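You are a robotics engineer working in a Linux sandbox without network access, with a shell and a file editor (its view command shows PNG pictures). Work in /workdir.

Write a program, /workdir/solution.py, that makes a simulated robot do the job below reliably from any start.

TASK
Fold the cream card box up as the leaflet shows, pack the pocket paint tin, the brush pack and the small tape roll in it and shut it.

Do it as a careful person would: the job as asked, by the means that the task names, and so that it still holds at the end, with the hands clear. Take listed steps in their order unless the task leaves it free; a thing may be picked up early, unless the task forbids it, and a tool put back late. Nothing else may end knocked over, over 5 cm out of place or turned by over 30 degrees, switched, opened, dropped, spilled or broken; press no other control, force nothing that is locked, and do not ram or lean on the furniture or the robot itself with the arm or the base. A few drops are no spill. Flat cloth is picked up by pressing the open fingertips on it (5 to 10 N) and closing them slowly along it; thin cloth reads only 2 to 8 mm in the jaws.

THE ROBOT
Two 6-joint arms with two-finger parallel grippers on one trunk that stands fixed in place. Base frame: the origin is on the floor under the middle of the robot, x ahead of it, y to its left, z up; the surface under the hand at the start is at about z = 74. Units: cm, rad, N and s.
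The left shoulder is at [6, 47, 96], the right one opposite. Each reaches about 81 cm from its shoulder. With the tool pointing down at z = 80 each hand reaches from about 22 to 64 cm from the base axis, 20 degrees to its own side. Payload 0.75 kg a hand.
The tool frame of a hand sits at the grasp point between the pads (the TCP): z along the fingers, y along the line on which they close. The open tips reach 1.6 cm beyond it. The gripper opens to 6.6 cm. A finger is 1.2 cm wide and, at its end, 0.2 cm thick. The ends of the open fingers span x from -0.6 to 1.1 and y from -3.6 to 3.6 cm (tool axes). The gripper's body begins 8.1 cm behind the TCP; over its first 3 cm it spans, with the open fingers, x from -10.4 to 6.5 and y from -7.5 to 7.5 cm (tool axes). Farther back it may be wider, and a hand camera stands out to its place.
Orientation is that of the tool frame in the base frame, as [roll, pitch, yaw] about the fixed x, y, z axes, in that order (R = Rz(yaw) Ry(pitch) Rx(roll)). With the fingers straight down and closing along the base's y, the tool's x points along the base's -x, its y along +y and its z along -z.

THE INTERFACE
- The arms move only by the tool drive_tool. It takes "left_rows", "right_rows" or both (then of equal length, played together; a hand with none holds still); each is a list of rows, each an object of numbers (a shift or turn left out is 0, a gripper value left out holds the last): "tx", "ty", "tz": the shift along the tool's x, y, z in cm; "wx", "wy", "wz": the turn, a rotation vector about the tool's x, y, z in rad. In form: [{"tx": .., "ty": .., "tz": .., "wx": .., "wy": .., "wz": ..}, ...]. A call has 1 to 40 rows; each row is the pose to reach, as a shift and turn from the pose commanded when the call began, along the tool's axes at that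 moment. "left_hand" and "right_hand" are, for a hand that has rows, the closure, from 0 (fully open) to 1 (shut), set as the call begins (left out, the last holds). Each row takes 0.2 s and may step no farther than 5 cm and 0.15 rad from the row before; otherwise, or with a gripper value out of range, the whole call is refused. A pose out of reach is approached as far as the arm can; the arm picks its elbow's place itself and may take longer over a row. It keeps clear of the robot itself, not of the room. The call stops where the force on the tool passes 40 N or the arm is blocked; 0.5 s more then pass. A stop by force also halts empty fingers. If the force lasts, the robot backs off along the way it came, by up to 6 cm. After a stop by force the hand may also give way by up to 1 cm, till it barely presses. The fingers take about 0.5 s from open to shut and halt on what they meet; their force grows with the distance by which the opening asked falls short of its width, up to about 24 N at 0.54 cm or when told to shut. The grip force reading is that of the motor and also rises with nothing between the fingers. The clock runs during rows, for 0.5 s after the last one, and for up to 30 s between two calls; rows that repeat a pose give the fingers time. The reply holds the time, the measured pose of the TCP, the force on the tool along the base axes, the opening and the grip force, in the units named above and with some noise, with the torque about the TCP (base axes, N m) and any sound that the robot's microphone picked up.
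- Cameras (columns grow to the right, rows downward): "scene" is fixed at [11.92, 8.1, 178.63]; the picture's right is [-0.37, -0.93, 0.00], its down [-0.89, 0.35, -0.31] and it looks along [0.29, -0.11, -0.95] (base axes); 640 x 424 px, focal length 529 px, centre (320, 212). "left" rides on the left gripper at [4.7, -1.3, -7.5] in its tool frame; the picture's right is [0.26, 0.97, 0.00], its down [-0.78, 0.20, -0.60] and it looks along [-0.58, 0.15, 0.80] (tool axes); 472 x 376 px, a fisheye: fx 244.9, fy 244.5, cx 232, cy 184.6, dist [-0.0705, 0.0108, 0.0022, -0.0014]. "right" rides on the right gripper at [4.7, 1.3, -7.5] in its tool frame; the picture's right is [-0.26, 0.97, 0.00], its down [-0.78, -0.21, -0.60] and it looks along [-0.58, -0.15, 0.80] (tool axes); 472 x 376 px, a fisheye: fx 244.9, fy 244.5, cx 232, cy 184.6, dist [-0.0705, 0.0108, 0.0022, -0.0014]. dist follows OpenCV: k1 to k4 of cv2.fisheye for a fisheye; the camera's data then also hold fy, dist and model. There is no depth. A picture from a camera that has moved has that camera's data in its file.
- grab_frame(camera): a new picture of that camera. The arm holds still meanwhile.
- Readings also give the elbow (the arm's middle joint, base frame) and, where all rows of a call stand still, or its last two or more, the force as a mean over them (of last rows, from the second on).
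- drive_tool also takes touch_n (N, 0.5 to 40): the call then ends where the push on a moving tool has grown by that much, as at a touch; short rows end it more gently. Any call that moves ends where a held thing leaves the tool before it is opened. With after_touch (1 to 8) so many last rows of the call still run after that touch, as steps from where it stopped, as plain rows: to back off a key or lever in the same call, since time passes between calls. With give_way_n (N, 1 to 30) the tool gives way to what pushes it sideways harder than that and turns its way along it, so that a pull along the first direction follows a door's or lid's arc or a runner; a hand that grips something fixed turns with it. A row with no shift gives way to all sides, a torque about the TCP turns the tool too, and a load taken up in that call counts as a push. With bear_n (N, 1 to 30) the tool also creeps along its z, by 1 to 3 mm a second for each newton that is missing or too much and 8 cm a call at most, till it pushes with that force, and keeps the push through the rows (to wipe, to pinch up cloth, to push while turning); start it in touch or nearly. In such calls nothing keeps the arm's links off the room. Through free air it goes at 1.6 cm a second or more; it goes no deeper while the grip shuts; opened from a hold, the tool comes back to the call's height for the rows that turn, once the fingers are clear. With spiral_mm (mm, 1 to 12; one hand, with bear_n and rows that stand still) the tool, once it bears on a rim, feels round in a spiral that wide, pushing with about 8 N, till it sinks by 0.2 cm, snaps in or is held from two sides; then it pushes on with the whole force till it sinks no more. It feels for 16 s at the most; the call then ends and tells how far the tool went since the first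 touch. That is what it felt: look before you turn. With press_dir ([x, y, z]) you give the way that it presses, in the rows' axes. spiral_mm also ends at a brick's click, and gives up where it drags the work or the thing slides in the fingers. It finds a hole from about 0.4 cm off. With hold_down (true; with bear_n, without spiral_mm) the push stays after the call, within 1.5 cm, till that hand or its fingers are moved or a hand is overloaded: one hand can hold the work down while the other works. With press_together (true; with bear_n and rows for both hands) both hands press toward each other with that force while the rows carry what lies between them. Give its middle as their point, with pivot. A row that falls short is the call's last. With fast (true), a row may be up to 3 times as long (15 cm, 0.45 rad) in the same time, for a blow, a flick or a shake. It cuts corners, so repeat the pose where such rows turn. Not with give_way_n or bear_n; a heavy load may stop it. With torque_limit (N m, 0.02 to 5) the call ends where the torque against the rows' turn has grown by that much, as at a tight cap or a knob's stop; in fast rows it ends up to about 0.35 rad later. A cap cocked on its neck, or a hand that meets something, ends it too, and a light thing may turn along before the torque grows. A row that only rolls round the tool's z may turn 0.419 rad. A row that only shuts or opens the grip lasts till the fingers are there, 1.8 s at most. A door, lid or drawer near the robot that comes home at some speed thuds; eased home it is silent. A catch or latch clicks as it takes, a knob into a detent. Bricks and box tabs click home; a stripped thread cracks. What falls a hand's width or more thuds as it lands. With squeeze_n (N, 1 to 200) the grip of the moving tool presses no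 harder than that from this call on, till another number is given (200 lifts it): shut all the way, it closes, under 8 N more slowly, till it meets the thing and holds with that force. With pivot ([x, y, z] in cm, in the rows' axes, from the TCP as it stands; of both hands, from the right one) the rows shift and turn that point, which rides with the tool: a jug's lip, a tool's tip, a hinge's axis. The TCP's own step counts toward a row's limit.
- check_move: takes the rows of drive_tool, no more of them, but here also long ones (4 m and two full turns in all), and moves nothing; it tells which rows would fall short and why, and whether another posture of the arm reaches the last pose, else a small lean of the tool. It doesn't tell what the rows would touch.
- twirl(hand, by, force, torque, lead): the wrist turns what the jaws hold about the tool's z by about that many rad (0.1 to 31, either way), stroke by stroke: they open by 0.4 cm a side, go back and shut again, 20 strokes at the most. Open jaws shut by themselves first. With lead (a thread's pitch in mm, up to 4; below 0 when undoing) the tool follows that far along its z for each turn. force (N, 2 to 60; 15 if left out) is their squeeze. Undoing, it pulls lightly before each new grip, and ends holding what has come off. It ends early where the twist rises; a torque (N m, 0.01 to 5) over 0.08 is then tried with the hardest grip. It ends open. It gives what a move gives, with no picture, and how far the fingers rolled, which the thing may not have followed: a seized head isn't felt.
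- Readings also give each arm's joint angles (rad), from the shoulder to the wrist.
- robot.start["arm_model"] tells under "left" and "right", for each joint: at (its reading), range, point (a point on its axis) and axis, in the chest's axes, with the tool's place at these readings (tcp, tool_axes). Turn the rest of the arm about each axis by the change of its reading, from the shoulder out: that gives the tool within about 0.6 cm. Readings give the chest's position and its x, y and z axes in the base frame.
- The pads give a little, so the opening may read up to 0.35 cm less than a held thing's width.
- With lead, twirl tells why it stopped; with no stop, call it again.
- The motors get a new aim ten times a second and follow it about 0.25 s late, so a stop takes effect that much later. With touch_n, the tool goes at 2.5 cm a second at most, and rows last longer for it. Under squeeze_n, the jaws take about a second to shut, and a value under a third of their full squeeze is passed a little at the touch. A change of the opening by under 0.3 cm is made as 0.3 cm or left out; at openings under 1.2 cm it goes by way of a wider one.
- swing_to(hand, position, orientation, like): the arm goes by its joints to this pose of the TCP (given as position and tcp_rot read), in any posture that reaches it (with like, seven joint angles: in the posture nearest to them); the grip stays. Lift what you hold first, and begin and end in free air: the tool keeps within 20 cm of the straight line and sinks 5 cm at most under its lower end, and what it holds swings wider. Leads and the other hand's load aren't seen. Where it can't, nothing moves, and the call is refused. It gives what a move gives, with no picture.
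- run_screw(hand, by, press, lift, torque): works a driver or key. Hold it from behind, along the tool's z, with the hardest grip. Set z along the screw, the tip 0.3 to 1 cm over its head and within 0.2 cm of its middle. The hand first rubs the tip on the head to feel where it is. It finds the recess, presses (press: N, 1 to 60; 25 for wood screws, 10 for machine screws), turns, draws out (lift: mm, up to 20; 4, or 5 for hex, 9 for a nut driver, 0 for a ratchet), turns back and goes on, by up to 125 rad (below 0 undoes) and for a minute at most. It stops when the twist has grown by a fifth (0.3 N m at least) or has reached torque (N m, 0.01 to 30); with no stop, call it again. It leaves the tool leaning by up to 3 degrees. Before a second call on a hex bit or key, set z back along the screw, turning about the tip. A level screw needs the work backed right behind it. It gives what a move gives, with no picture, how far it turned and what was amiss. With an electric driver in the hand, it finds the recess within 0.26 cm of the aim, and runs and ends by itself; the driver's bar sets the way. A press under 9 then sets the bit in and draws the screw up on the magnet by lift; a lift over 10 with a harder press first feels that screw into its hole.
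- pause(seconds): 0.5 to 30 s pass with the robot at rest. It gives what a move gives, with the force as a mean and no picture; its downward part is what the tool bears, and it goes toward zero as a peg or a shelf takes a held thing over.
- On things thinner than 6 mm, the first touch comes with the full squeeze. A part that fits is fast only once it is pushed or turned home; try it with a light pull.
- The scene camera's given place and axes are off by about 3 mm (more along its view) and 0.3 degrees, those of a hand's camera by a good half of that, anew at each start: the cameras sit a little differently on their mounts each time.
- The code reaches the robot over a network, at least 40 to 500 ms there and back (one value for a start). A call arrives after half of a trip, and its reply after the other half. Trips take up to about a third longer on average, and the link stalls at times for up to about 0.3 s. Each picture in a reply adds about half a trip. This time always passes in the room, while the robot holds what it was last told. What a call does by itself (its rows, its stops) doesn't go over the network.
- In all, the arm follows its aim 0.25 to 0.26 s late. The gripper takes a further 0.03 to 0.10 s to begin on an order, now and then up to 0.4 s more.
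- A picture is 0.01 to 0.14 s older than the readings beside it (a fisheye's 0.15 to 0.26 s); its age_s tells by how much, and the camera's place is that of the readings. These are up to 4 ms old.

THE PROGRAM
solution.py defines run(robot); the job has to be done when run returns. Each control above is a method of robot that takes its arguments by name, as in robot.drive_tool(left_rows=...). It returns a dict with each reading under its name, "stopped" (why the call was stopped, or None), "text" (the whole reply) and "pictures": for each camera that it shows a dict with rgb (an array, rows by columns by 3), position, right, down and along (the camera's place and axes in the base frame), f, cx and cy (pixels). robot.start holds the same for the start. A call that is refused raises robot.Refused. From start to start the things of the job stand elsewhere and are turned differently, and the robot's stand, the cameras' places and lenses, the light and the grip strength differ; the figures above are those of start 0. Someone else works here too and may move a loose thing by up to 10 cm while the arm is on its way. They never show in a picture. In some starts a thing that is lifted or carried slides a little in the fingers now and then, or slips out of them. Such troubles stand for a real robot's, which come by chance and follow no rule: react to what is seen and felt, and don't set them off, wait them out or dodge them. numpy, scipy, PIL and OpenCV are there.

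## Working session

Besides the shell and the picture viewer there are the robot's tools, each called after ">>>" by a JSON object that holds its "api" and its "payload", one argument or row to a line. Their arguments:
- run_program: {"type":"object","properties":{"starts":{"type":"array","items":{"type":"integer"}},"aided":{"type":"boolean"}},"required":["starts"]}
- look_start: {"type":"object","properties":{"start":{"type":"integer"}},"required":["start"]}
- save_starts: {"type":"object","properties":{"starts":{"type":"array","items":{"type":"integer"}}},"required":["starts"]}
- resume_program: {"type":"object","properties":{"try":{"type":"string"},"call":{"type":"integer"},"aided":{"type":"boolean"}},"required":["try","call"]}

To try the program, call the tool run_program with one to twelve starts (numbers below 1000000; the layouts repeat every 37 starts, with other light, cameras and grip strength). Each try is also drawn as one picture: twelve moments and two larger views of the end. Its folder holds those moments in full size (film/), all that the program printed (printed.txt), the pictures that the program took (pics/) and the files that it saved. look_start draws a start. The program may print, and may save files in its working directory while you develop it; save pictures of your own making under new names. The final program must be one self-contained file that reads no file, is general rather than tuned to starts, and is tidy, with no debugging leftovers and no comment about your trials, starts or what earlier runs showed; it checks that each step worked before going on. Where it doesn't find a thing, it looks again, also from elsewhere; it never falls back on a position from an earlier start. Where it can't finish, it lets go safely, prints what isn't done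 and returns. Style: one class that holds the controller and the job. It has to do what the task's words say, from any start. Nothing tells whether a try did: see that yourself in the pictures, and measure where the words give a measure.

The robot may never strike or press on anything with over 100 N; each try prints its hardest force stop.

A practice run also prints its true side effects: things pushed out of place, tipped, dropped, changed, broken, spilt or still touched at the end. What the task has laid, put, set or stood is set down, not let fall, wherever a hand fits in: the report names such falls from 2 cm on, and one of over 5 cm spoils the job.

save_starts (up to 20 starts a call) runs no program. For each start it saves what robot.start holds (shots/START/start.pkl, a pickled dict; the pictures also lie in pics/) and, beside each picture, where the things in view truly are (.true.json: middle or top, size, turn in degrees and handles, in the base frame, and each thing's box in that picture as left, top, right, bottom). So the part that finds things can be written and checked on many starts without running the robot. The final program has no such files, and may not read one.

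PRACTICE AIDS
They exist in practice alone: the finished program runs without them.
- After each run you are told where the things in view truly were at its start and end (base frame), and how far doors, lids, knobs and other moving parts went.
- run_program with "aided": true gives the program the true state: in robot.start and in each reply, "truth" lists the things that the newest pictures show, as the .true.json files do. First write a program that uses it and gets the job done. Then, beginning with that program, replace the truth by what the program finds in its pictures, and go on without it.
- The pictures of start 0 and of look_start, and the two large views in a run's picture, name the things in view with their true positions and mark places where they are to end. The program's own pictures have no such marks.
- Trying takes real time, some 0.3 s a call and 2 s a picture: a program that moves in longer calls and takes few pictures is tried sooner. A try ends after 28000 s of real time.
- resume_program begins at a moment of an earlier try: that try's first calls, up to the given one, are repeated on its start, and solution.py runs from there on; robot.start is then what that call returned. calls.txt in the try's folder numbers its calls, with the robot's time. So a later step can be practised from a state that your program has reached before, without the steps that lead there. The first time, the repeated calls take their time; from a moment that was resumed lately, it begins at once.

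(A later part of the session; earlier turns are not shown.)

>>> {"api": "run_program", "payload": {
  "starts": [1,3,18,5,10,7,12,16],
  "aided": true
}}

```text
start 1: the program ran to its end; ended at 634 s after 342 calls; force stops 0; side effects: none; picture: runs/049_start1/film.png
truly, at the start (base frame, cm): cream card box middle [36.8, 12.5, 74.1], turned 7.0 degrees; pocket paint tin middle [35.1, -20.9, 74.8], turned -109.0 degrees; cream card box inside top [36.8, 12.7, 74.3], turned 7.0 degrees; brush pack middle [48.5, -20.4, 74.8], turned 43.0 degrees; small tape roll middle [49.7, -9.9, 74.9], turned 159.0 degrees; cream card box inner wall middle [38.8, -3.5, 74.1], turned to 0.0 degrees (shut 90.0, open 0.0); cream card box left side middle [25.8, 11.1, 74.1], turned to 0.0 degrees (shut 90.0, open 0.0); cream card box wall top middle [38.5, -0.8, 74.1], turned to -0.0 degrees (shut 90.0, open 0.0); cream card box left front ear middle [27.2, 0.5, 74.1], turned to -0.0 degrees (shut 90.0, open 0.0); cream card box back wall middle [35.5, 23.1, 74.1], turned to -0.0 degrees (shut 90.0, open 0.0); cream card box front wall middle [38.2, 2.0, 74.1], turned to -0.0 degrees (shut 90.0, open 0.0); cream card box left back ear middle [24.5, 21.6, 74.1], turned to 0.0 degrees (shut 90.0, open 0.0); cream card box right side middle [47.8, 13.9, 74.1], turned to 0.0 degrees (shut 90.0, open 0.0); cream card box right back ear middle [46.5, 24.4, 74.1], turned to 0.0 degrees (shut 90.0, open 0.0); cream card box right front ear middle [49.2, 3.2, 74.1], turned to -0.0 degrees (shut 90.0, open 0.0); cream card box lid middle [34.2, 33.1, 74.1], turned to 0.0 degrees (shut 90.0, open 0.0)
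truly, at the end (base frame, cm): cream card box middle [38.7, 2.0, 74.2], turned 2.0 degrees; pocket paint tin middle [35.6, -23.2, 74.8], turned 180.0 degrees; cream card box inside top [38.7, 2.2, 74.3], turned 2.0 degrees; brush pack middle [48.5, -20.4, 74.8], turned 43.0 degrees; small tape roll middle [57.6, -14.1, 74.9], turned 160.0 degrees; cream card box lid flap middle [37.5, 32.4, 74.1], turned to 0.0 degrees (shut 90.0, open 0.0); cream card box inner wall middle [39.4, -14.1, 74.2], turned to 0.1 degrees (shut 90.0, open 0.0); cream card box left lid wing middle [27.8, 22.6, 74.2], turned to 0.0 degrees (shut 90.0, open 0.0); cream card box left front ear middle [28.1, -9.2, 74.2], turned to 0.0 degrees (shut 90.0, open 0.0); cream card box wall top middle [39.3, -11.4, 74.2], turned to -0.1 degrees (shut 90.0, open 0.0); cream card box lid middle [37.9, 22.7, 74.1], turned to -0.0 degrees (shut 90.0, open 0.0); cream card box front wall middle [39.1, -8.6, 74.2], turned to 0.0 degrees (shut 90.0, open 0.0); grey paint pot middle [30.5, 53.8, 75.2], turned 90.0 degrees; violet paint pot middle [37.1, 53.8, 75.2], turned 90.0 degrees; cream card box right front ear middle [48.1, -8.3, 76.6], turned to -0.9 degrees (shut 90.0, open 0.0); cream card box right lid wing middle [47.9, 23.5, 74.2], turned to 0.0 degrees (shut 90.0, open 0.0)
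truly, parts that move: cream card box inner wall turns from 90 (shut) to 0 (open) degrees: 0 at the start, 0 to 0.1 on the way, 0.1 at the end; cream card box left side turns from 90 (shut) to 0 (open) degrees: 0 at the start, 0 to 0 on the way, 0 at the end; cream card box wall top turns from 90 (shut) to 0 (open) degrees: -0 at the start, -0.1 to -0 on the way, -0.1 at the end; cream card box left front ear turns from 90 (shut) to 0 (open) degrees: -0 at the start, -0 to -0 on the way, 0 at the end; cream card box back wall turns from 90 (shut) to 0 (open) degrees: -0 at the start, -0 to -0 on the way, -0 at the end; cream card box front wall turns from 90 (shut) to 0 (open) degrees: -0 at the start, -0 to 0.1 on the way, 0 at the end; cream card box left back ear turns from 90 (shut) to 0 (open) degrees: 0 at the start, 0 to 0.1 on the way, 0.1 at the end; cream card box right side turns from 90 (shut) to 0 (open) degrees: 0 at the start, 0 to 139.9 on the way, 83.4 at the end
FAILED folding the far panel
F=83.0 fb=-1.0 ff=-1.0 B=38.7,2.0,0.1/2/0

start 3: the program ran to its end; ended at 736 s after 417 calls; force stops 0; side effects: none; picture: runs/049_start3/film.png
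truly, at the start (base frame, cm): cream card box middle [38.8, 17.7, 74.1], turned 36.0 degrees; pocket paint tin middle [64.3, -14.1, 74.8], turned -2.0 degrees; cream card box inside top [38.7, 17.8, 74.3], turned 36.0 degrees; brush pack middle [34.0, -5.6, 74.8], turned -11.0 degrees; small tape roll middle [34.2, -15.3, 74.9], turned 36.0 degrees; cream card box left side middle [29.7, 11.2, 74.1], turned to 0.0 degrees (shut 90.0, open 0.0); cream card box left back ear middle [23.6, 19.8, 74.1], turned to 0.0 degrees (shut 90.0, open 0.0); cream card box left front ear middle [36.0, 2.5, 74.1], turned to -0.0 degrees (shut 90.0, open 0.0); cream card box back wall middle [32.6, 26.3, 74.1], turned to -0.0 degrees (shut 90.0, open 0.0); cream card box front wall middle [45.0, 9.0, 74.1], turned to -0.0 degrees (shut 90.0, open 0.0); cream card box wall top middle [46.6, 6.8, 74.1], turned to -0.0 degrees (shut 90.0, open 0.0); cream card box right side middle [47.8, 24.2, 74.1], turned to 0.0 degrees (shut 90.0, open 0.0); cream card box inner wall middle [48.2, 4.5, 74.1], turned to -0.0 degrees (shut 90.0, open 0.0); cream card box left lid wing middle [18.4, 28.9, 74.1], turned to 0.0 degrees (shut 90.0, open 0.0); cream card box right back ear middle [41.7, 32.7, 74.1], turned to 0.0 degrees (shut 90.0, open 0.0); cream card box lid middle [26.7, 34.5, 74.1], turned to -0.0 degrees (shut 90.0, open 0.0)
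truly, at the end (base frame, cm): cream card box middle [38.4, 1.8, 74.2], turned 4.0 degrees; pocket paint tin middle [64.3, -14.1, 74.8], turned -2.0 degrees; cream card box inside top [38.3, 2.0, 74.3], turned 4.0 degrees; brush pack middle [45.6, -18.7, 74.8], turned -1.0 degrees; small tape roll middle [23.8, -18.4, 74.9], turned 36.0 degrees; cream card box lid flap middle [36.3, 32.1, 74.1], turned to 0.0 degrees (shut 90.0, open 0.0); cream card box inner wall middle [39.5, -14.3, 74.2], turned to 0.0 degrees (shut 90.0, open 0.0); cream card box left lid wing middle [26.9, 22.1, 74.2], turned to 0.1 degrees (shut 90.0, open 0.0); cream card box left front ear middle [28.0, -9.7, 74.2], turned to 0.0 degrees (shut 90.0, open 0.0); cream card box lid middle [37.0, 22.5, 74.1], turned to 0.0 degrees (shut 90.0, open 0.0); cream card box wall top middle [39.3, -11.6, 74.2], turned to -0.1 degrees (shut 90.0, open 0.0); cream card box front wall middle [39.1, -8.8, 74.2], turned to 0.0 degrees (shut 90.0, open 0.0); cream card box right lid wing middle [47.0, 23.5, 74.2], turned to 0.0 degrees (shut 90.0, open 0.0); cream card box right front ear middle [48.1, -8.3, 76.6], turned to -0.9 degrees (shut 90.0, open 0.0); cream card box left back ear middle [26.6, 11.6, 74.2], turned to 0.1 degrees (shut 90.0, open 0.0); cream card box back wall middle [37.6, 12.4, 74.1], turned to -0.0 degrees (shut 90.0, open 0.0)
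truly, parts that move: cream card box left side turns from 90 (shut) to 0 (open) degrees: 0 at the start, 0 to 0 on the way, 0 at the end; cream card box left back ear turns from 90 (shut) to 0 (open) degrees: 0 at the start, 0 to 0.1 on the way, 0.1 at the end; cream card box left front ear turns from 90 (shut) to 0 (open) degrees: -0 at the start, -0 to -0 on the way, 0 at the end; cream card box back wall turns from 90 (shut) to 0 (open) degrees: -0 at the start, -0 to -0 on the way, -0 at the end; cream card box front wall turns from 90 (shut) to 0 (open) degrees: -0 at the start, -0 to 0.1 on the way, 0 at the end; cream card box wall top turns from 90 (shut) to 0 (open) degrees: -0 at the start, -0.1 to -0 on the way, -0.1 at the end; cream card box right side turns from 90 (shut) to 0 (open) degrees: 0 at the start, 0 to 138.8 on the way, 83 at the end; cream card box inner wall turns from 90 (shut) to 0 (open) degrees: -0 at the start, -0 to 0.1 on the way, 0 at the end
FAILED folding the far panel
F=83.0 fb=-1.0 ff=-1.0 B=38.4,1.8,0.1/4/0

start 18: the program ran to its end; ended at 2368 s after 1297 calls; force stops 2, the hardest at 51 N; side effects: none; picture: runs/049_start18/film.png
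truly, at the start (base frame, cm): cream card box middle [41.6, 3.2, 74.1], turned 8.0 degrees; pocket paint tin middle [67.1, -26.5, 74.8], turned 71.0 degrees; cream card box inside top [41.6, 3.3, 74.3], turned 8.0 degrees; brush pack middle [58.6, -19.7, 74.8], turned 101.0 degrees; small tape roll middle [39.2, -22.5, 74.9], turned 12.0 degrees; cream card box left side middle [30.6, 1.6, 74.1], turned to 0.0 degrees (shut 90.0, open 0.0); cream card box left back ear middle [29.1, 12.0, 74.1], turned to 0.0 degrees (shut 90.0, open 0.0); cream card box back wall middle [40.1, 13.7, 74.1], turned to -0.0 degrees (shut 90.0, open 0.0); cream card box left front ear middle [32.1, -9.1, 74.1], turned to -0.0 degrees (shut 90.0, open 0.0); cream card box front wall middle [43.1, -7.4, 74.1], turned to -0.0 degrees (shut 90.0, open 0.0); cream card box left lid wing middle [28.6, 22.5, 74.1], turned to 0.0 degrees (shut 90.0, open 0.0); cream card box right side middle [52.6, 4.7, 74.1], turned to 0.0 degrees (shut 90.0, open 0.0); cream card box lid middle [38.6, 23.7, 74.1], turned to 0.0 degrees (shut 90.0, open 0.0); cream card box wall top middle [43.5, -10.1, 74.1], turned to -0.0 degrees (shut 90.0, open 0.0); cream card box right back ear middle [51.1, 15.2, 74.1], turned to 0.0 degrees (shut 90.0, open 0.0); cream card box inner wall middle [43.9, -12.8, 74.1], turned to 0.0 degrees (shut 90.0, open 0.0)
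truly, at the end (base frame, cm): cream card box wall top middle [37.7, -16.3, 79.1], turned to 90.3 degrees (shut 90.0, open 0.0); cream card box front wall middle [37.7, -16.6, 76.6], turned to 89.4 degrees (shut 90.0, open 0.0); cream card box inner wall middle [37.8, -15.9, 76.6], turned to 88.9 degrees (shut 90.0, open 0.0); cream card box lid flap middle [37.8, -15.5, 76.4], turned to 84.9 degrees (shut 90.0, open 0.0); cream card box left side middle [29.6, -8.0, 76.6], turned to 91.0 degrees (shut 90.0, open 0.0); cream card box lid middle [38.2, -7.8, 78.7], turned to 94.8 degrees (shut 90.0, open 0.0); grey paint pot middle [35.5, 48.8, 75.2], turned 90.0 degrees; cream card box back wall middle [38.7, -0.2, 76.6], turned to 87.6 degrees (shut 90.0, open 0.0); violet paint pot middle [42.1, 48.8, 75.2], turned 90.0 degrees; cream card box right side middle [46.8, -9.0, 76.6], turned to 89.8 degrees (shut 90.0, open 0.0); ochre paint pot middle [48.7, 48.8, 75.2], turned 90.0 degrees; black paint pot middle [35.5, 55.2, 75.2], turned 90.0 degrees; lemon yellow paint pot middle [42.1, 55.2, 75.2], turned 90.0 degrees; turquoise paint pot middle [48.7, 55.2, 75.2], turned 90.0 degrees; round mixing cup middle [56.7, 50.0, 74.9], turned 90.0 degrees; orange paint pot middle [35.5, 61.6, 75.2], turned 90.0 degrees
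truly, parts that move: cream card box left side turns from 90 (shut) to 0 (open) degrees: 0 at the start, 0 to 157.6 on the way, 91 at the end; cream card box left back ear turns from 90 (shut) to 0 (open) degrees: 0 at the start, -67.5 to 161.9 on the way, 89.5 at the end; cream card box back wall turns from 90 (shut) to 0 (open) degrees: -0 at the start, -7.7 to 90.7 on the way, 87.6 at the end; cream card box left front ear turns from 90 (shut) to 0 (open) degrees: -0 at the start, -67.5 to 146.2 on the way, 89.6 at the end; cream card box front wall turns from 90 (shut) to 0 (open) degrees: -0 at the start, -0 to 90.7 on the way, 89.4 at the end; cream card box left lid wing turns from 90 (shut) to 0 (open) degrees: 0 at the start, 0 to 160.4 on the way, 94.5 at the end; cream card box right side turns from 90 (shut) to 0 (open) degrees: 0 at the start, 0 to 159.6 on the way, 89.8 at the end; cream card box lid turns from 90 (shut) to 0 (open) degrees: 0 at the start, -0.5 to 94.9 on the way, 94.8 at the end
DONE
N=91.0 nb=90.0 bk=88.0 nf=90.0 fr=89.0 nw=94.0 F=90.0 lid=95.0 rim=90.0 fb=89.0 in=89.0 flap=85.0 fw=101.0 ff=90.0 B=38.2,-8.5,0.0/-3/0

start 5: the program ran to its end; ended at 2421 s after 1179 calls; force stops 0; side effects: none; picture: runs/049_start5/film.png
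truly, at the start (base frame, cm): cream card box middle [45.4, 14.1, 74.1], turned 25.0 degrees; pocket paint tin middle [52.9, -9.8, 74.8], turned -68.0 degrees; cream card box inside top [45.3, 14.3, 74.3], turned 25.0 degrees; brush pack middle [35.3, -9.4, 74.8], turned 17.0 degrees; small tape roll middle [30.8, -16.9, 74.9], turned 177.0 degrees; cream card box left side middle [35.3, 9.4, 74.1], turned to 0.0 degrees (shut 90.0, open 0.0); cream card box left back ear middle [30.8, 19.0, 74.1], turned to 0.0 degrees (shut 90.0, open 0.0); cream card box back wall middle [40.9, 23.8, 74.1], turned to -0.0 degrees (shut 90.0, open 0.0); cream card box left front ear middle [39.8, -0.3, 74.1], turned to -0.0 degrees (shut 90.0, open 0.0); cream card box left lid wing middle [27.3, 28.9, 74.1], turned to 0.0 degrees (shut 90.0, open 0.0); cream card box front wall middle [49.8, 4.5, 74.1], turned to -0.0 degrees (shut 90.0, open 0.0); cream card box wall top middle [51.0, 2.0, 74.1], turned to -0.0 degrees (shut 90.0, open 0.0); cream card box lid middle [36.6, 32.9, 74.1], turned to 0.0 degrees (shut 90.0, open 0.0); cream card box inner wall middle [52.2, -0.5, 74.1], turned to 0.0 degrees (shut 90.0, open 0.0); cream card box right side middle [55.4, 18.8, 74.1], turned to 0.0 degrees (shut 90.0, open 0.0); cream card box right back ear middle [51.0, 28.4, 74.1], turned to 0.0 degrees (shut 90.0, open 0.0)
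truly, at the end (base frame, cm): cream card box middle [37.0, -17.6, 74.1], turned 3.0 degrees; pocket paint tin middle [33.8, -19.0, 75.1], turned 91.0 degrees; cream card box inside top [37.0, -17.4, 74.3], turned 3.0 degrees; brush pack middle [37.2, -12.7, 75.1], turned 1.0 degrees; small tape roll middle [40.8, -18.4, 75.2], turned 179.0 degrees; cream card box lid flap middle [35.5, 12.8, 74.2], turned to 0.1 degrees (shut 90.0, open 0.0); cream card box left lid wing middle [28.0, 3.1, 76.0], turned to 96.3 degrees (shut 90.0, open 0.0); cream card box wall top middle [37.4, -25.4, 79.0], turned to 93.3 degrees (shut 90.0, open 0.0); cream card box front wall middle [37.4, -25.7, 76.6], turned to 89.4 degrees (shut 90.0, open 0.0); cream card box lid middle [36.0, 3.1, 74.1], turned to -0.0 degrees (shut 90.0, open 0.0); cream card box inner wall middle [37.4, -25.0, 76.6], turned to 85.9 degrees (shut 90.0, open 0.0); cream card box right lid wing middle [44.4, 3.9, 76.0], turned to 81.9 degrees (shut 90.0, open 0.0); cream card box left side middle [28.5, -18.0, 76.6], turned to 91.5 degrees (shut 90.0, open 0.0); cream card box back wall middle [36.5, -6.9, 74.1], turned to 0.0 degrees (shut 90.0, open 0.0); cream card box left back ear middle [30.8, -10.3, 76.5], turned to 95.1 degrees (shut 90.0, open 0.0); cream card box right side middle [45.6, -17.1, 76.6], turned to 91.4 degrees (shut 90.0, open 0.0)
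truly, parts that move: cream card box left side turns from 90 (shut) to 0 (open) degrees: 0 at the start, 0 to 158.3 on the way, 91.5 at the end; cream card box left back ear turns from 90 (shut) to 0 (open) degrees: 0 at the start, -70 to 164.1 on the way, 95.1 at the end; cream card box back wall turns from 90 (shut) to 0 (open) degrees: -0 at the start, -0.9 to -0 on the way, 0 at the end; cream card box left front ear turns from 90 (shut) to 0 (open) degrees: -0 at the start, -70.1 to 145.3 on the way, 89.6 at the end; cream card box left lid wing turns from 90 (shut) to 0 (open) degrees: 0 at the start, 0 to 162.4 on the way, 96.3 at the end; cream card box front wall turns from 90 (shut) to 0 (open) degrees: -0 at the start, -0 to 94 on the way, 89.4 at the end; cream card box wall top turns from 90 (shut) to 0 (open) degrees: -0 at the start, -0.7 to 95 on the way, 93.3 at the end; cream card box lid turns from 90 (shut) to 0 (open) degrees: 0 at the start, -0.1 to 0.1 on the way, -0 at the end
FAILED folding the far wing panel
N=92.0 nb=95.0 nf=90.0 nw=96.0 fr=89.0 rim=93.0 in=86.0 F=91.0 fb=93.0 fw=82.0 ff=90.0 B=37.0,-17.6,0.0/3/0

start 10: the program ran to its end; ended at 2490 s after 1256 calls; force stops 1, the hardest at 45 N; side effects: none; picture: runs/049_start10/film.png
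truly, at the start (base frame, cm): cream card box middle [44.5, 18.7, 74.1], turned -6.0 degrees; pocket paint tin middle [59.6, -8.5, 74.8], turned -31.0 degrees; cream card box inside top [44.6, 18.9, 74.3], turned -6.0 degrees; brush pack middle [49.6, -9.4, 74.8], turned 98.0 degrees; small tape roll middle [61.6, -18.3, 74.9], turned 123.0 degrees; cream card box inner wall middle [42.9, 2.6, 74.1], turned to 0.0 degrees (shut 90.0, open 0.0); cream card box wall top middle [43.2, 5.3, 74.1], turned to -0.0 degrees (shut 90.0, open 0.0); cream card box left front ear middle [32.4, 9.1, 74.1], turned to -0.0 degrees (shut 90.0, open 0.0); cream card box left side middle [33.5, 19.8, 74.1], turned to 0.0 degrees (shut 90.0, open 0.0); cream card box front wall middle [43.5, 8.1, 74.1], turned to -0.0 degrees (shut 90.0, open 0.0); cream card box left back ear middle [34.6, 30.3, 74.1], turned to 0.0 degrees (shut 90.0, open 0.0); cream card box right front ear middle [54.5, 6.9, 74.1], turned to -0.0 degrees (shut 90.0, open 0.0); cream card box back wall middle [45.6, 29.3, 74.1], turned to -0.0 degrees (shut 90.0, open 0.0); cream card box right side middle [55.6, 17.6, 74.1], turned to 0.0 degrees (shut 90.0, open 0.0); cream card box left lid wing middle [36.6, 40.6, 74.1], turned to 0.0 degrees (shut 90.0, open 0.0); cream card box right back ear middle [56.6, 28.1, 74.1], turned to 0.0 degrees (shut 90.0, open 0.0)
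truly, at the end (base frame, cm): cream card box middle [39.1, -18.1, 74.1], turned 1.0 degrees; pocket paint tin middle [36.0, -18.9, 75.1], turned 90.0 degrees; cream card box inside top [39.1, -17.9, 74.3], turned 1.0 degrees; brush pack middle [39.1, -12.6, 75.1], turned 179.0 degrees; small tape roll middle [42.9, -19.3, 75.2], turned 128.0 degrees; cream card box lid flap middle [38.7, 12.3, 74.2], turned to 0.1 degrees (shut 90.0, open 0.0); cream card box left lid wing middle [31.0, 2.8, 76.0], turned to 102.2 degrees (shut 90.0, open 0.0); cream card box wall top middle [39.2, -26.0, 79.0], turned to 92.3 degrees (shut 90.0, open 0.0); cream card box front wall middle [39.2, -26.3, 76.6], turned to 89.4 degrees (shut 90.0, open 0.0); cream card box inner wall middle [39.2, -25.6, 76.6], turned to 86.8 degrees (shut 90.0, open 0.0); cream card box lid middle [38.8, 2.6, 74.1], turned to 0.0 degrees (shut 90.0, open 0.0); cream card box right lid wing middle [47.3, 3.0, 76.0], turned to 81.2 degrees (shut 90.0, open 0.0); cream card box left side middle [30.5, -18.2, 76.6], turned to 91.2 degrees (shut 90.0, open 0.0); cream card box left back ear middle [33.1, -10.5, 76.5], turned to 92.9 degrees (shut 90.0, open 0.0); cream card box back wall middle [39.0, -7.5, 74.2], turned to -0.0 degrees (shut 90.0, open 0.0); cream card box right side middle [47.7, -18.0, 76.6], turned to 91.3 degrees (shut 90.0, open 0.0)
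truly, parts that move: cream card box inner wall turns from 90 (shut) to 0 (open) degrees: 0 at the start, 0 to 140.7 on the way, 86.8 at the end; cream card box wall top turns from 90 (shut) to 0 (open) degrees: -0 at the start, -1.1 to 94.1 on the way, 92.3 at the end; cream card box left front ear turns from 90 (shut) to 0 (open) degrees: -0 at the start, -68.4 to 139.3 on the way, 89.6 at the end; cream card box left side turns from 90 (shut) to 0 (open) degrees: 0 at the start, 0 to 157.8 on the way, 91.2 at the end; cream card box front wall turns from 90 (shut) to 0 (open) degrees: -0 at the start, -0 to 91 on the way, 89.4 at the end; cream card box left back ear turns from 90 (shut) to 0 (open) degrees: 0 at the start, -68.4 to 160.9 on the way, 92.9 at the end; cream card box right front ear turns from 90 (shut) to 0 (open) degrees: -0 at the start, -69.4 to 150.3 on the way, 89.6 at the end; cream card box back wall turns from 90 (shut) to 0 (open) degrees: -0 at the start, -1.3 to 0.3 on the way, -0 at the end
FAILED folding the far wing panel
in=87.0 rim=92.0 nf=90.0 N=91.0 fr=89.0 nb=93.0 ff=90.0 F=91.0 nw=102.0 fb=90.0 fw=81.0 B=39.1,-18.1,0.0/1/0

start 7: the program ran to its end; ended at 2333 s after 985 calls; force stops 0; side effects: none; picture: runs/049_start7/film.png
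truly, at the start (base frame, cm): cream card box middle [40.8, 24.9, 74.1], turned -16.0 degrees; pocket paint tin middle [53.0, -7.5, 74.8], turned 91.0 degrees; cream card box inside top [40.9, 25.0, 74.3], turned -16.0 degrees; brush pack middle [33.8, 0.9, 74.8], turned -158.0 degrees; small tape roll middle [37.9, -9.1, 74.9], turned 159.0 degrees; cream card box left side middle [30.2, 27.9, 74.1], turned to 0.0 degrees (shut 90.0, open 0.0); cream card box left back ear middle [33.1, 38.1, 74.1], turned to 0.0 degrees (shut 90.0, open 0.0); cream card box back wall middle [43.8, 35.1, 74.1], turned to -0.0 degrees (shut 90.0, open 0.0); cream card box inner wall middle [36.4, 9.3, 74.1], turned to 0.0 degrees (shut 90.0, open 0.0); cream card box left front ear middle [27.2, 17.6, 74.1], turned to -0.0 degrees (shut 90.0, open 0.0); cream card box left lid wing middle [37.0, 47.9, 74.1], turned to 0.0 degrees (shut 90.0, open 0.0); cream card box front wall middle [37.9, 14.6, 74.1], turned to -0.0 degrees (shut 90.0, open 0.0); cream card box lid middle [46.6, 44.8, 74.1], turned to 0.0 degrees (shut 90.0, open 0.0); cream card box wall top middle [37.1, 12.0, 74.1], turned to -0.0 degrees (shut 90.0, open 0.0); cream card box right side middle [51.5, 21.8, 74.1], turned to 0.0 degrees (shut 90.0, open 0.0); cream card box right back ear middle [54.4, 31.9, 74.1], turned to 0.0 degrees (shut 90.0, open 0.0)
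truly, at the end (base frame, cm): cream card box middle [32.5, -77.2, 5.7], turned -174.0 degrees; pocket paint tin middle [54.7, -11.1, 74.8], turned 0.0 degrees; cream card box inside top [32.5, -77.1, 5.6], turned -174.0 degrees; brush pack middle [26.4, -13.2, 74.8], turned 180.0 degrees; small tape roll middle [42.7, -11.5, 74.9], turned 173.0 degrees
truly, parts that move: cream card box left side turns from 90 (shut) to 0 (open) degrees: 0 at the start, 0 to 154.8 on the way, 89.3 at the end; cream card box left back ear turns from 90 (shut) to 0 (open) degrees: 0 at the start, -58.7 to 166.8 on the way, 97 at the end; cream card box back wall turns from 90 (shut) to 0 (open) degrees: -0 at the start, -2.9 to -0 on the way, -2.2 at the end; cream card box inner wall turns from 90 (shut) to 0 (open) degrees: 0 at the start, 0 to 126.8 on the way, 109.2 at the end; cream card box left front ear turns from 90 (shut) to 0 (open) degrees: -0 at the start, -58.7 to 133.9 on the way, 89.5 at the end; cream card box left lid wing turns from 90 (shut) to 0 (open) degrees: 0 at the start, 0 to 0.1 on the way, 0.1 at the end; cream card box front wall turns from 90 (shut) to 0 (open) degrees: -0 at the start, -0 to 94.6 on the way, 88.1 at the end; cream card box lid turns from 90 (shut) to 0 (open) degrees: 0 at the start, -2.1 to 0.1 on the way, -2.1 at the end
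FAILED moving the box into reach
N=89.0 nb=97.0 bk=-2.0 in=109.0 nf=90.0 fr=88.0 lid=-2.0 rim=46.0 F=89.0 fb=92.0 ff=90.0 B=32.5,-77.2,-68.4/-174/173

start 12: the program crashed; ended at 1121 s after 559 calls; force stops 0; side effects: kit box front is still touched; kit box inner is still touched; picture: runs/049_start12/film.png
truly, at the start (base frame, cm): cream card box middle [38.9, -4.8, 74.1], turned 17.0 degrees; pocket paint tin middle [40.6, -29.6, 74.8], turned -35.0 degrees; cream card box inside top [38.9, -4.6, 74.3], turned 17.0 degrees; brush pack middle [54.4, -29.5, 74.8], turned 89.0 degrees; small tape roll middle [28.8, -28.0, 74.9], turned 75.0 degrees; cream card box back wall middle [35.7, 5.4, 74.1], turned to -0.0 degrees (shut 90.0, open 0.0); cream card box left back ear middle [25.1, 2.0, 74.1], turned to 0.0 degrees (shut 90.0, open 0.0); cream card box left side middle [28.3, -8.1, 74.1], turned to 0.0 degrees (shut 90.0, open 0.0); cream card box right back ear middle [46.3, 8.6, 74.1], turned to 0.0 degrees (shut 90.0, open 0.0); cream card box right side middle [49.5, -1.4, 74.1], turned to 0.0 degrees (shut 90.0, open 0.0); cream card box lid middle [32.7, 15.0, 74.1], turned to 0.0 degrees (shut 90.0, open 0.0); cream card box front wall middle [42.1, -14.9, 74.1], turned to -0.0 degrees (shut 90.0, open 0.0); cream card box left lid wing middle [23.0, 12.3, 74.1], turned to 0.0 degrees (shut 90.0, open 0.0); cream card box left front ear middle [31.5, -18.3, 74.1], turned to -0.0 degrees (shut 90.0, open 0.0); cream card box right lid wing middle [42.2, 18.3, 74.1], turned to 0.0 degrees (shut 90.0, open 0.0); cream card box wall top middle [42.9, -17.6, 74.1], turned to -0.0 degrees (shut 90.0, open 0.0)
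truly, at the end (base frame, cm): cream card box middle [34.9, -17.3, 86.8], turned -59.0 degrees; pocket paint tin middle [40.8, -29.5, 74.8], turned 1.0 degrees; brush pack middle [54.4, -29.5, 74.8], turned 89.0 degrees; small tape roll middle [28.8, -28.0, 74.9], turned 75.0 degrees; cream card box wall top middle [31.3, -24.2, 92.1], turned to 38.0 degrees (shut 90.0, open 0.0); cream card box inner wall middle [31.0, -22.8, 90.4], turned to 124.8 degrees (shut 90.0, open 0.0); cream card box front wall middle [29.8, -23.2, 90.0], turned to 90.4 degrees (shut 90.0, open 0.0); cream card box left front ear middle [27.7, -19.2, 93.3], turned to 89.9 degrees (shut 90.0, open 0.0); cream card box right front ear middle [32.5, -27.0, 86.5], turned to 89.9 degrees (shut 90.0, open 0.0); cream card box left side middle [32.6, -12.4, 94.0], turned to 91.7 degrees (shut 90.0, open 0.0); cream card box right side middle [39.7, -24.2, 83.4], turned to 87.8 degrees (shut 90.0, open 0.0); cream card box left back ear middle [39.6, -9.6, 91.0], turned to 94.7 degrees (shut 90.0, open 0.0); cream card box right back ear middle [44.6, -17.6, 83.9], turned to 91.5 degrees (shut 90.0, open 0.0); cream card box back wall middle [43.1, -10.7, 85.1], turned to -2.2 degrees (shut 90.0, open 0.0); grey paint pot middle [30.5, 43.8, 75.2], turned 90.0 degrees; violet paint pot middle [37.1, 43.8, 75.2], turned 90.0 degrees
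truly, parts that move: cream card box back wall turns from 90 (shut) to 0 (open) degrees: -0 at the start, -2.4 to 1.3 on the way, -2.2 at the end; cream card box left back ear turns from 90 (shut) to 0 (open) degrees: 0 at the start, -68.1 to 163.6 on the way, 94.7 at the end; cream card box left side turns from 90 (shut) to 0 (open) degrees: 0 at the start, 0 to 157.7 on the way, 91.7 at the end; cream card box right back ear turns from 90 (shut) to 0 (open) degrees: 0 at the start, -51.5 to 158.3 on the way, 91.5 at the end; cream card box right side turns from 90 (shut) to 0 (open) degrees: 0 at the start, 0 to 154.2 on the way, 87.8 at the end; cream card box lid turns from 90 (shut) to 0 (open) degrees: 0 at the start, -0.1 to 0 on the way, -0.1 at the end; cream card box front wall turns from 90 (shut) to 0 (open) degrees: -0 at the start, -0 to 91.2 on the way, 90.4 at the end; cream card box left lid wing turns from 90 (shut) to 0 (open) degrees: 0 at the start, 0 to 0.1 on the way, 0.1 at the end
ile "<frozen runpy>", line 203, in _run_module_as_main
  File "<frozen runpy>", line 88, in _run_code
  File "solution.py", line 5, in run
    c.go_on(ALL)
    ~~~~~~~^^^^^
  File "/workdir/dev/dv.py", line 71, in go_on
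    for n in steps.split(): s.note('#####',n,s.n); s.save(); getattr(s,n)()
                                                             ~~~~~~~~~~~~^^
  File "/workdir/dev/job.py", line 1310, in fold_front
    self.attempt('folding the front wall', locked, act, 10, lambda: self.survey('near', 'far', 'front'))
    ~~~~~~~~~~~~^^^^^^^^^^^^^^^^^^^^^^^^^^^^^^^^^^^^^^^^^^^^^^^^^^^^^^^^^^^^^^^^^^^^^^^^^^^^^^^^^^^^^^^^
  File "/workdir/dev/job.py", line 1264, in attempt
    self.step(what, act, check)
    ~~~~~~~~~^^^^^^^^^^^^^^^^^^
  File "/workdir/dev/job.py", line 1257, in step
    (check or self.survey)()
    ~~~~~~~~~~~~~~~~~~~~~~^^
  File "/workdir/dev/job.py", line 1310, in <lambda>
    self.attempt('folding the front wall', locked, act, 10, lambda: self.survey('near', 'far', 'front'))
                                                                    ~~~~~~~~~~~^^^^^^^^^^^^^^^^^^^^^^^^
  File "/workdir/dev/dv.py", line 64, in survey
    s.tag='SURVEY'; v=super().survey(*n); s.box(); s.note('STATE',s.state(True)); return v
                      ~~~~~~~~~~~~~~^^^^
  File "/workdir/dev/job.py", line 1235, in survey
    for h in sorted(HANDS, key=lambda h: self.goal[h][0][2], reverse=True): self.park(h)
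                                                                            ~~~~~~~~~^^^
  File "/workdir/dev/job.py", line 259, in park
    if np.linalg.norm(p - self.goal[h][0]) > 3: self.travel(h, p, upright(heading(90 - s * 58)))
                                                ~~~~~~~~~~~^^^^^^^^^^^^^^^^^^^^^^^^^^^^^^^^^^^^^
  File "/workdir/dev/job.py", line 242, in travel
    self.move(h, poses + [(p, R)], step=4., swing=.14, ease=3, **options)
    ~~~~~~~~~^^^^^^^^^^^^^^^^^^^^^^^^^^^^^^^^^^^^^^^^^^^^^^^^^^^^^^^^^^^^
  File "/workdir/dev/dv.py", line 57, in move
    r=super().move(*a,**k); s.save(); return r
  File "/workdir/dev/job.py", line 216, in move
    if self.load or 'held thing' not in stopped: raise InterruptedError(stopped)
                                                 ^^^^^^^^^^^^^^^^^^^^^^^^^^^^^^^
InterruptedError: stopped in row 25 (right hand): the arm was blocked; the commanded pose is now the measured one

start 16: the program ran to its end; ended at 605 s after 320 calls; force stops 0; side effects: none; picture: runs/049_start16/film.png
truly, at the start (base frame, cm): cream card box middle [35.1, 8.8, 74.1], turned 13.0 degrees; pocket paint tin middle [51.7, -22.2, 74.8], turned -91.0 degrees; cream card box inside top [35.1, 8.9, 74.3], turned 13.0 degrees; brush pack middle [43.6, -18.8, 74.8], turned 75.0 degrees; small tape roll middle [30.5, -17.5, 74.9], turned -60.0 degrees; cream card box front wall middle [37.6, -1.6, 74.1], turned to -0.0 degrees (shut 90.0, open 0.0); cream card box left side middle [24.3, 6.2, 74.1], turned to 0.0 degrees (shut 90.0, open 0.0); cream card box back wall middle [32.6, 19.1, 74.1], turned to -0.0 degrees (shut 90.0, open 0.0); cream card box right side middle [45.9, 11.4, 74.1], turned to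 0.0 degrees (shut 90.0, open 0.0); cream card box wall top middle [38.3, -4.3, 74.1], turned to -0.0 degrees (shut 90.0, open 0.0); cream card box left front ear middle [26.8, -4.3, 74.1], turned to -0.0 degrees (shut 90.0, open 0.0); cream card box inner wall middle [38.9, -6.9, 74.1], turned to 0.0 degrees (shut 90.0, open 0.0); cream card box left back ear middle [21.9, 16.5, 74.1], turned to 0.0 degrees (shut 90.0, open 0.0); cream card box right front ear middle [48.4, 0.9, 74.1], turned to -0.0 degrees (shut 90.0, open 0.0); cream card box right back ear middle [43.5, 21.6, 74.1], turned to 0.0 degrees (shut 90.0, open 0.0); cream card box lid middle [30.3, 28.9, 74.1], turned to 0.0 degrees (shut 90.0, open 0.0)
truly, at the end (base frame, cm): cream card box middle [38.3, 5.7, 74.2], turned 2.0 degrees; pocket paint tin middle [51.7, -22.2, 74.8], turned -91.0 degrees; cream card box inside top [38.3, 5.8, 74.3], turned 2.0 degrees; brush pack middle [43.6, -18.8, 74.8], turned 75.0 degrees; small tape roll middle [30.5, -17.5, 74.9], turned -60.0 degrees; grey paint pot middle [30.5, 48.8, 75.2], turned 90.0 degrees; cream card box lid flap middle [37.3, 36.0, 74.1], turned to 0.0 degrees (shut 90.0, open 0.0); violet paint pot middle [37.1, 48.8, 75.2], turned 90.0 degrees; cream card box inner wall middle [38.8, -10.5, 74.2], turned to 0.0 degrees (shut 90.0, open 0.0); cream card box left lid wing middle [27.5, 26.4, 74.2], turned to 0.0 degrees (shut 90.0, open 0.0); cream card box left front ear middle [27.5, -5.4, 74.2], turned to 0.0 degrees (shut 90.0, open 0.0); cream card box wall top middle [38.7, -7.8, 74.2], turned to -0.0 degrees (shut 90.0, open 0.0); cream card box lid middle [37.6, 26.4, 74.1], turned to -0.0 degrees (shut 90.0, open 0.0); black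 paint pot middle [30.5, 55.2, 75.2], turned 90.0 degrees; ochre paint pot middle [43.7, 48.8, 75.2], turned 90.0 degrees; cream card box front wall middle [38.6, -5.0, 74.2], turned to 0.0 degrees (shut 90.0, open 0.0)
truly, parts that move: cream card box front wall turns from 90 (shut) to 0 (open) degrees: -0 at the start, -0 to 0.1 on the way, 0 at the end; cream card box left side turns from 90 (shut) to 0 (open) degrees: 0 at the start, 0 to 0 on the way, 0 at the end; cream card box back wall turns from 90 (shut) to 0 (open) degrees: -0 at the start, -0 to -0 on the way, 0 at the end; cream card box right side turns from 90 (shut) to 0 (open) degrees: 0 at the start, 0 to 140.3 on the way, 83.7 at the end; cream card box wall top turns from 90 (shut) to 0 (open) degrees: -0 at the start, -0 to -0 on the way, -0 at the end; cream card box left front ear turns from 90 (shut) to 0 (open) degrees: -0 at the start, -0 to -0 on the way, 0 at the end; cream card box inner wall turns from 90 (shut) to 0 (open) degrees: 0 at the start, 0 to 0.1 on the way, 0 at the end; cream card box left back ear turns from 90 (shut) to 0 (open) degrees: 0 at the start, 0 to 0.1 on the way, 0 at the end
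FAILED folding the far panel
F=84.0 ff=-1.0 fb=-1.0 B=38.3,5.7,0.1/2/0
```

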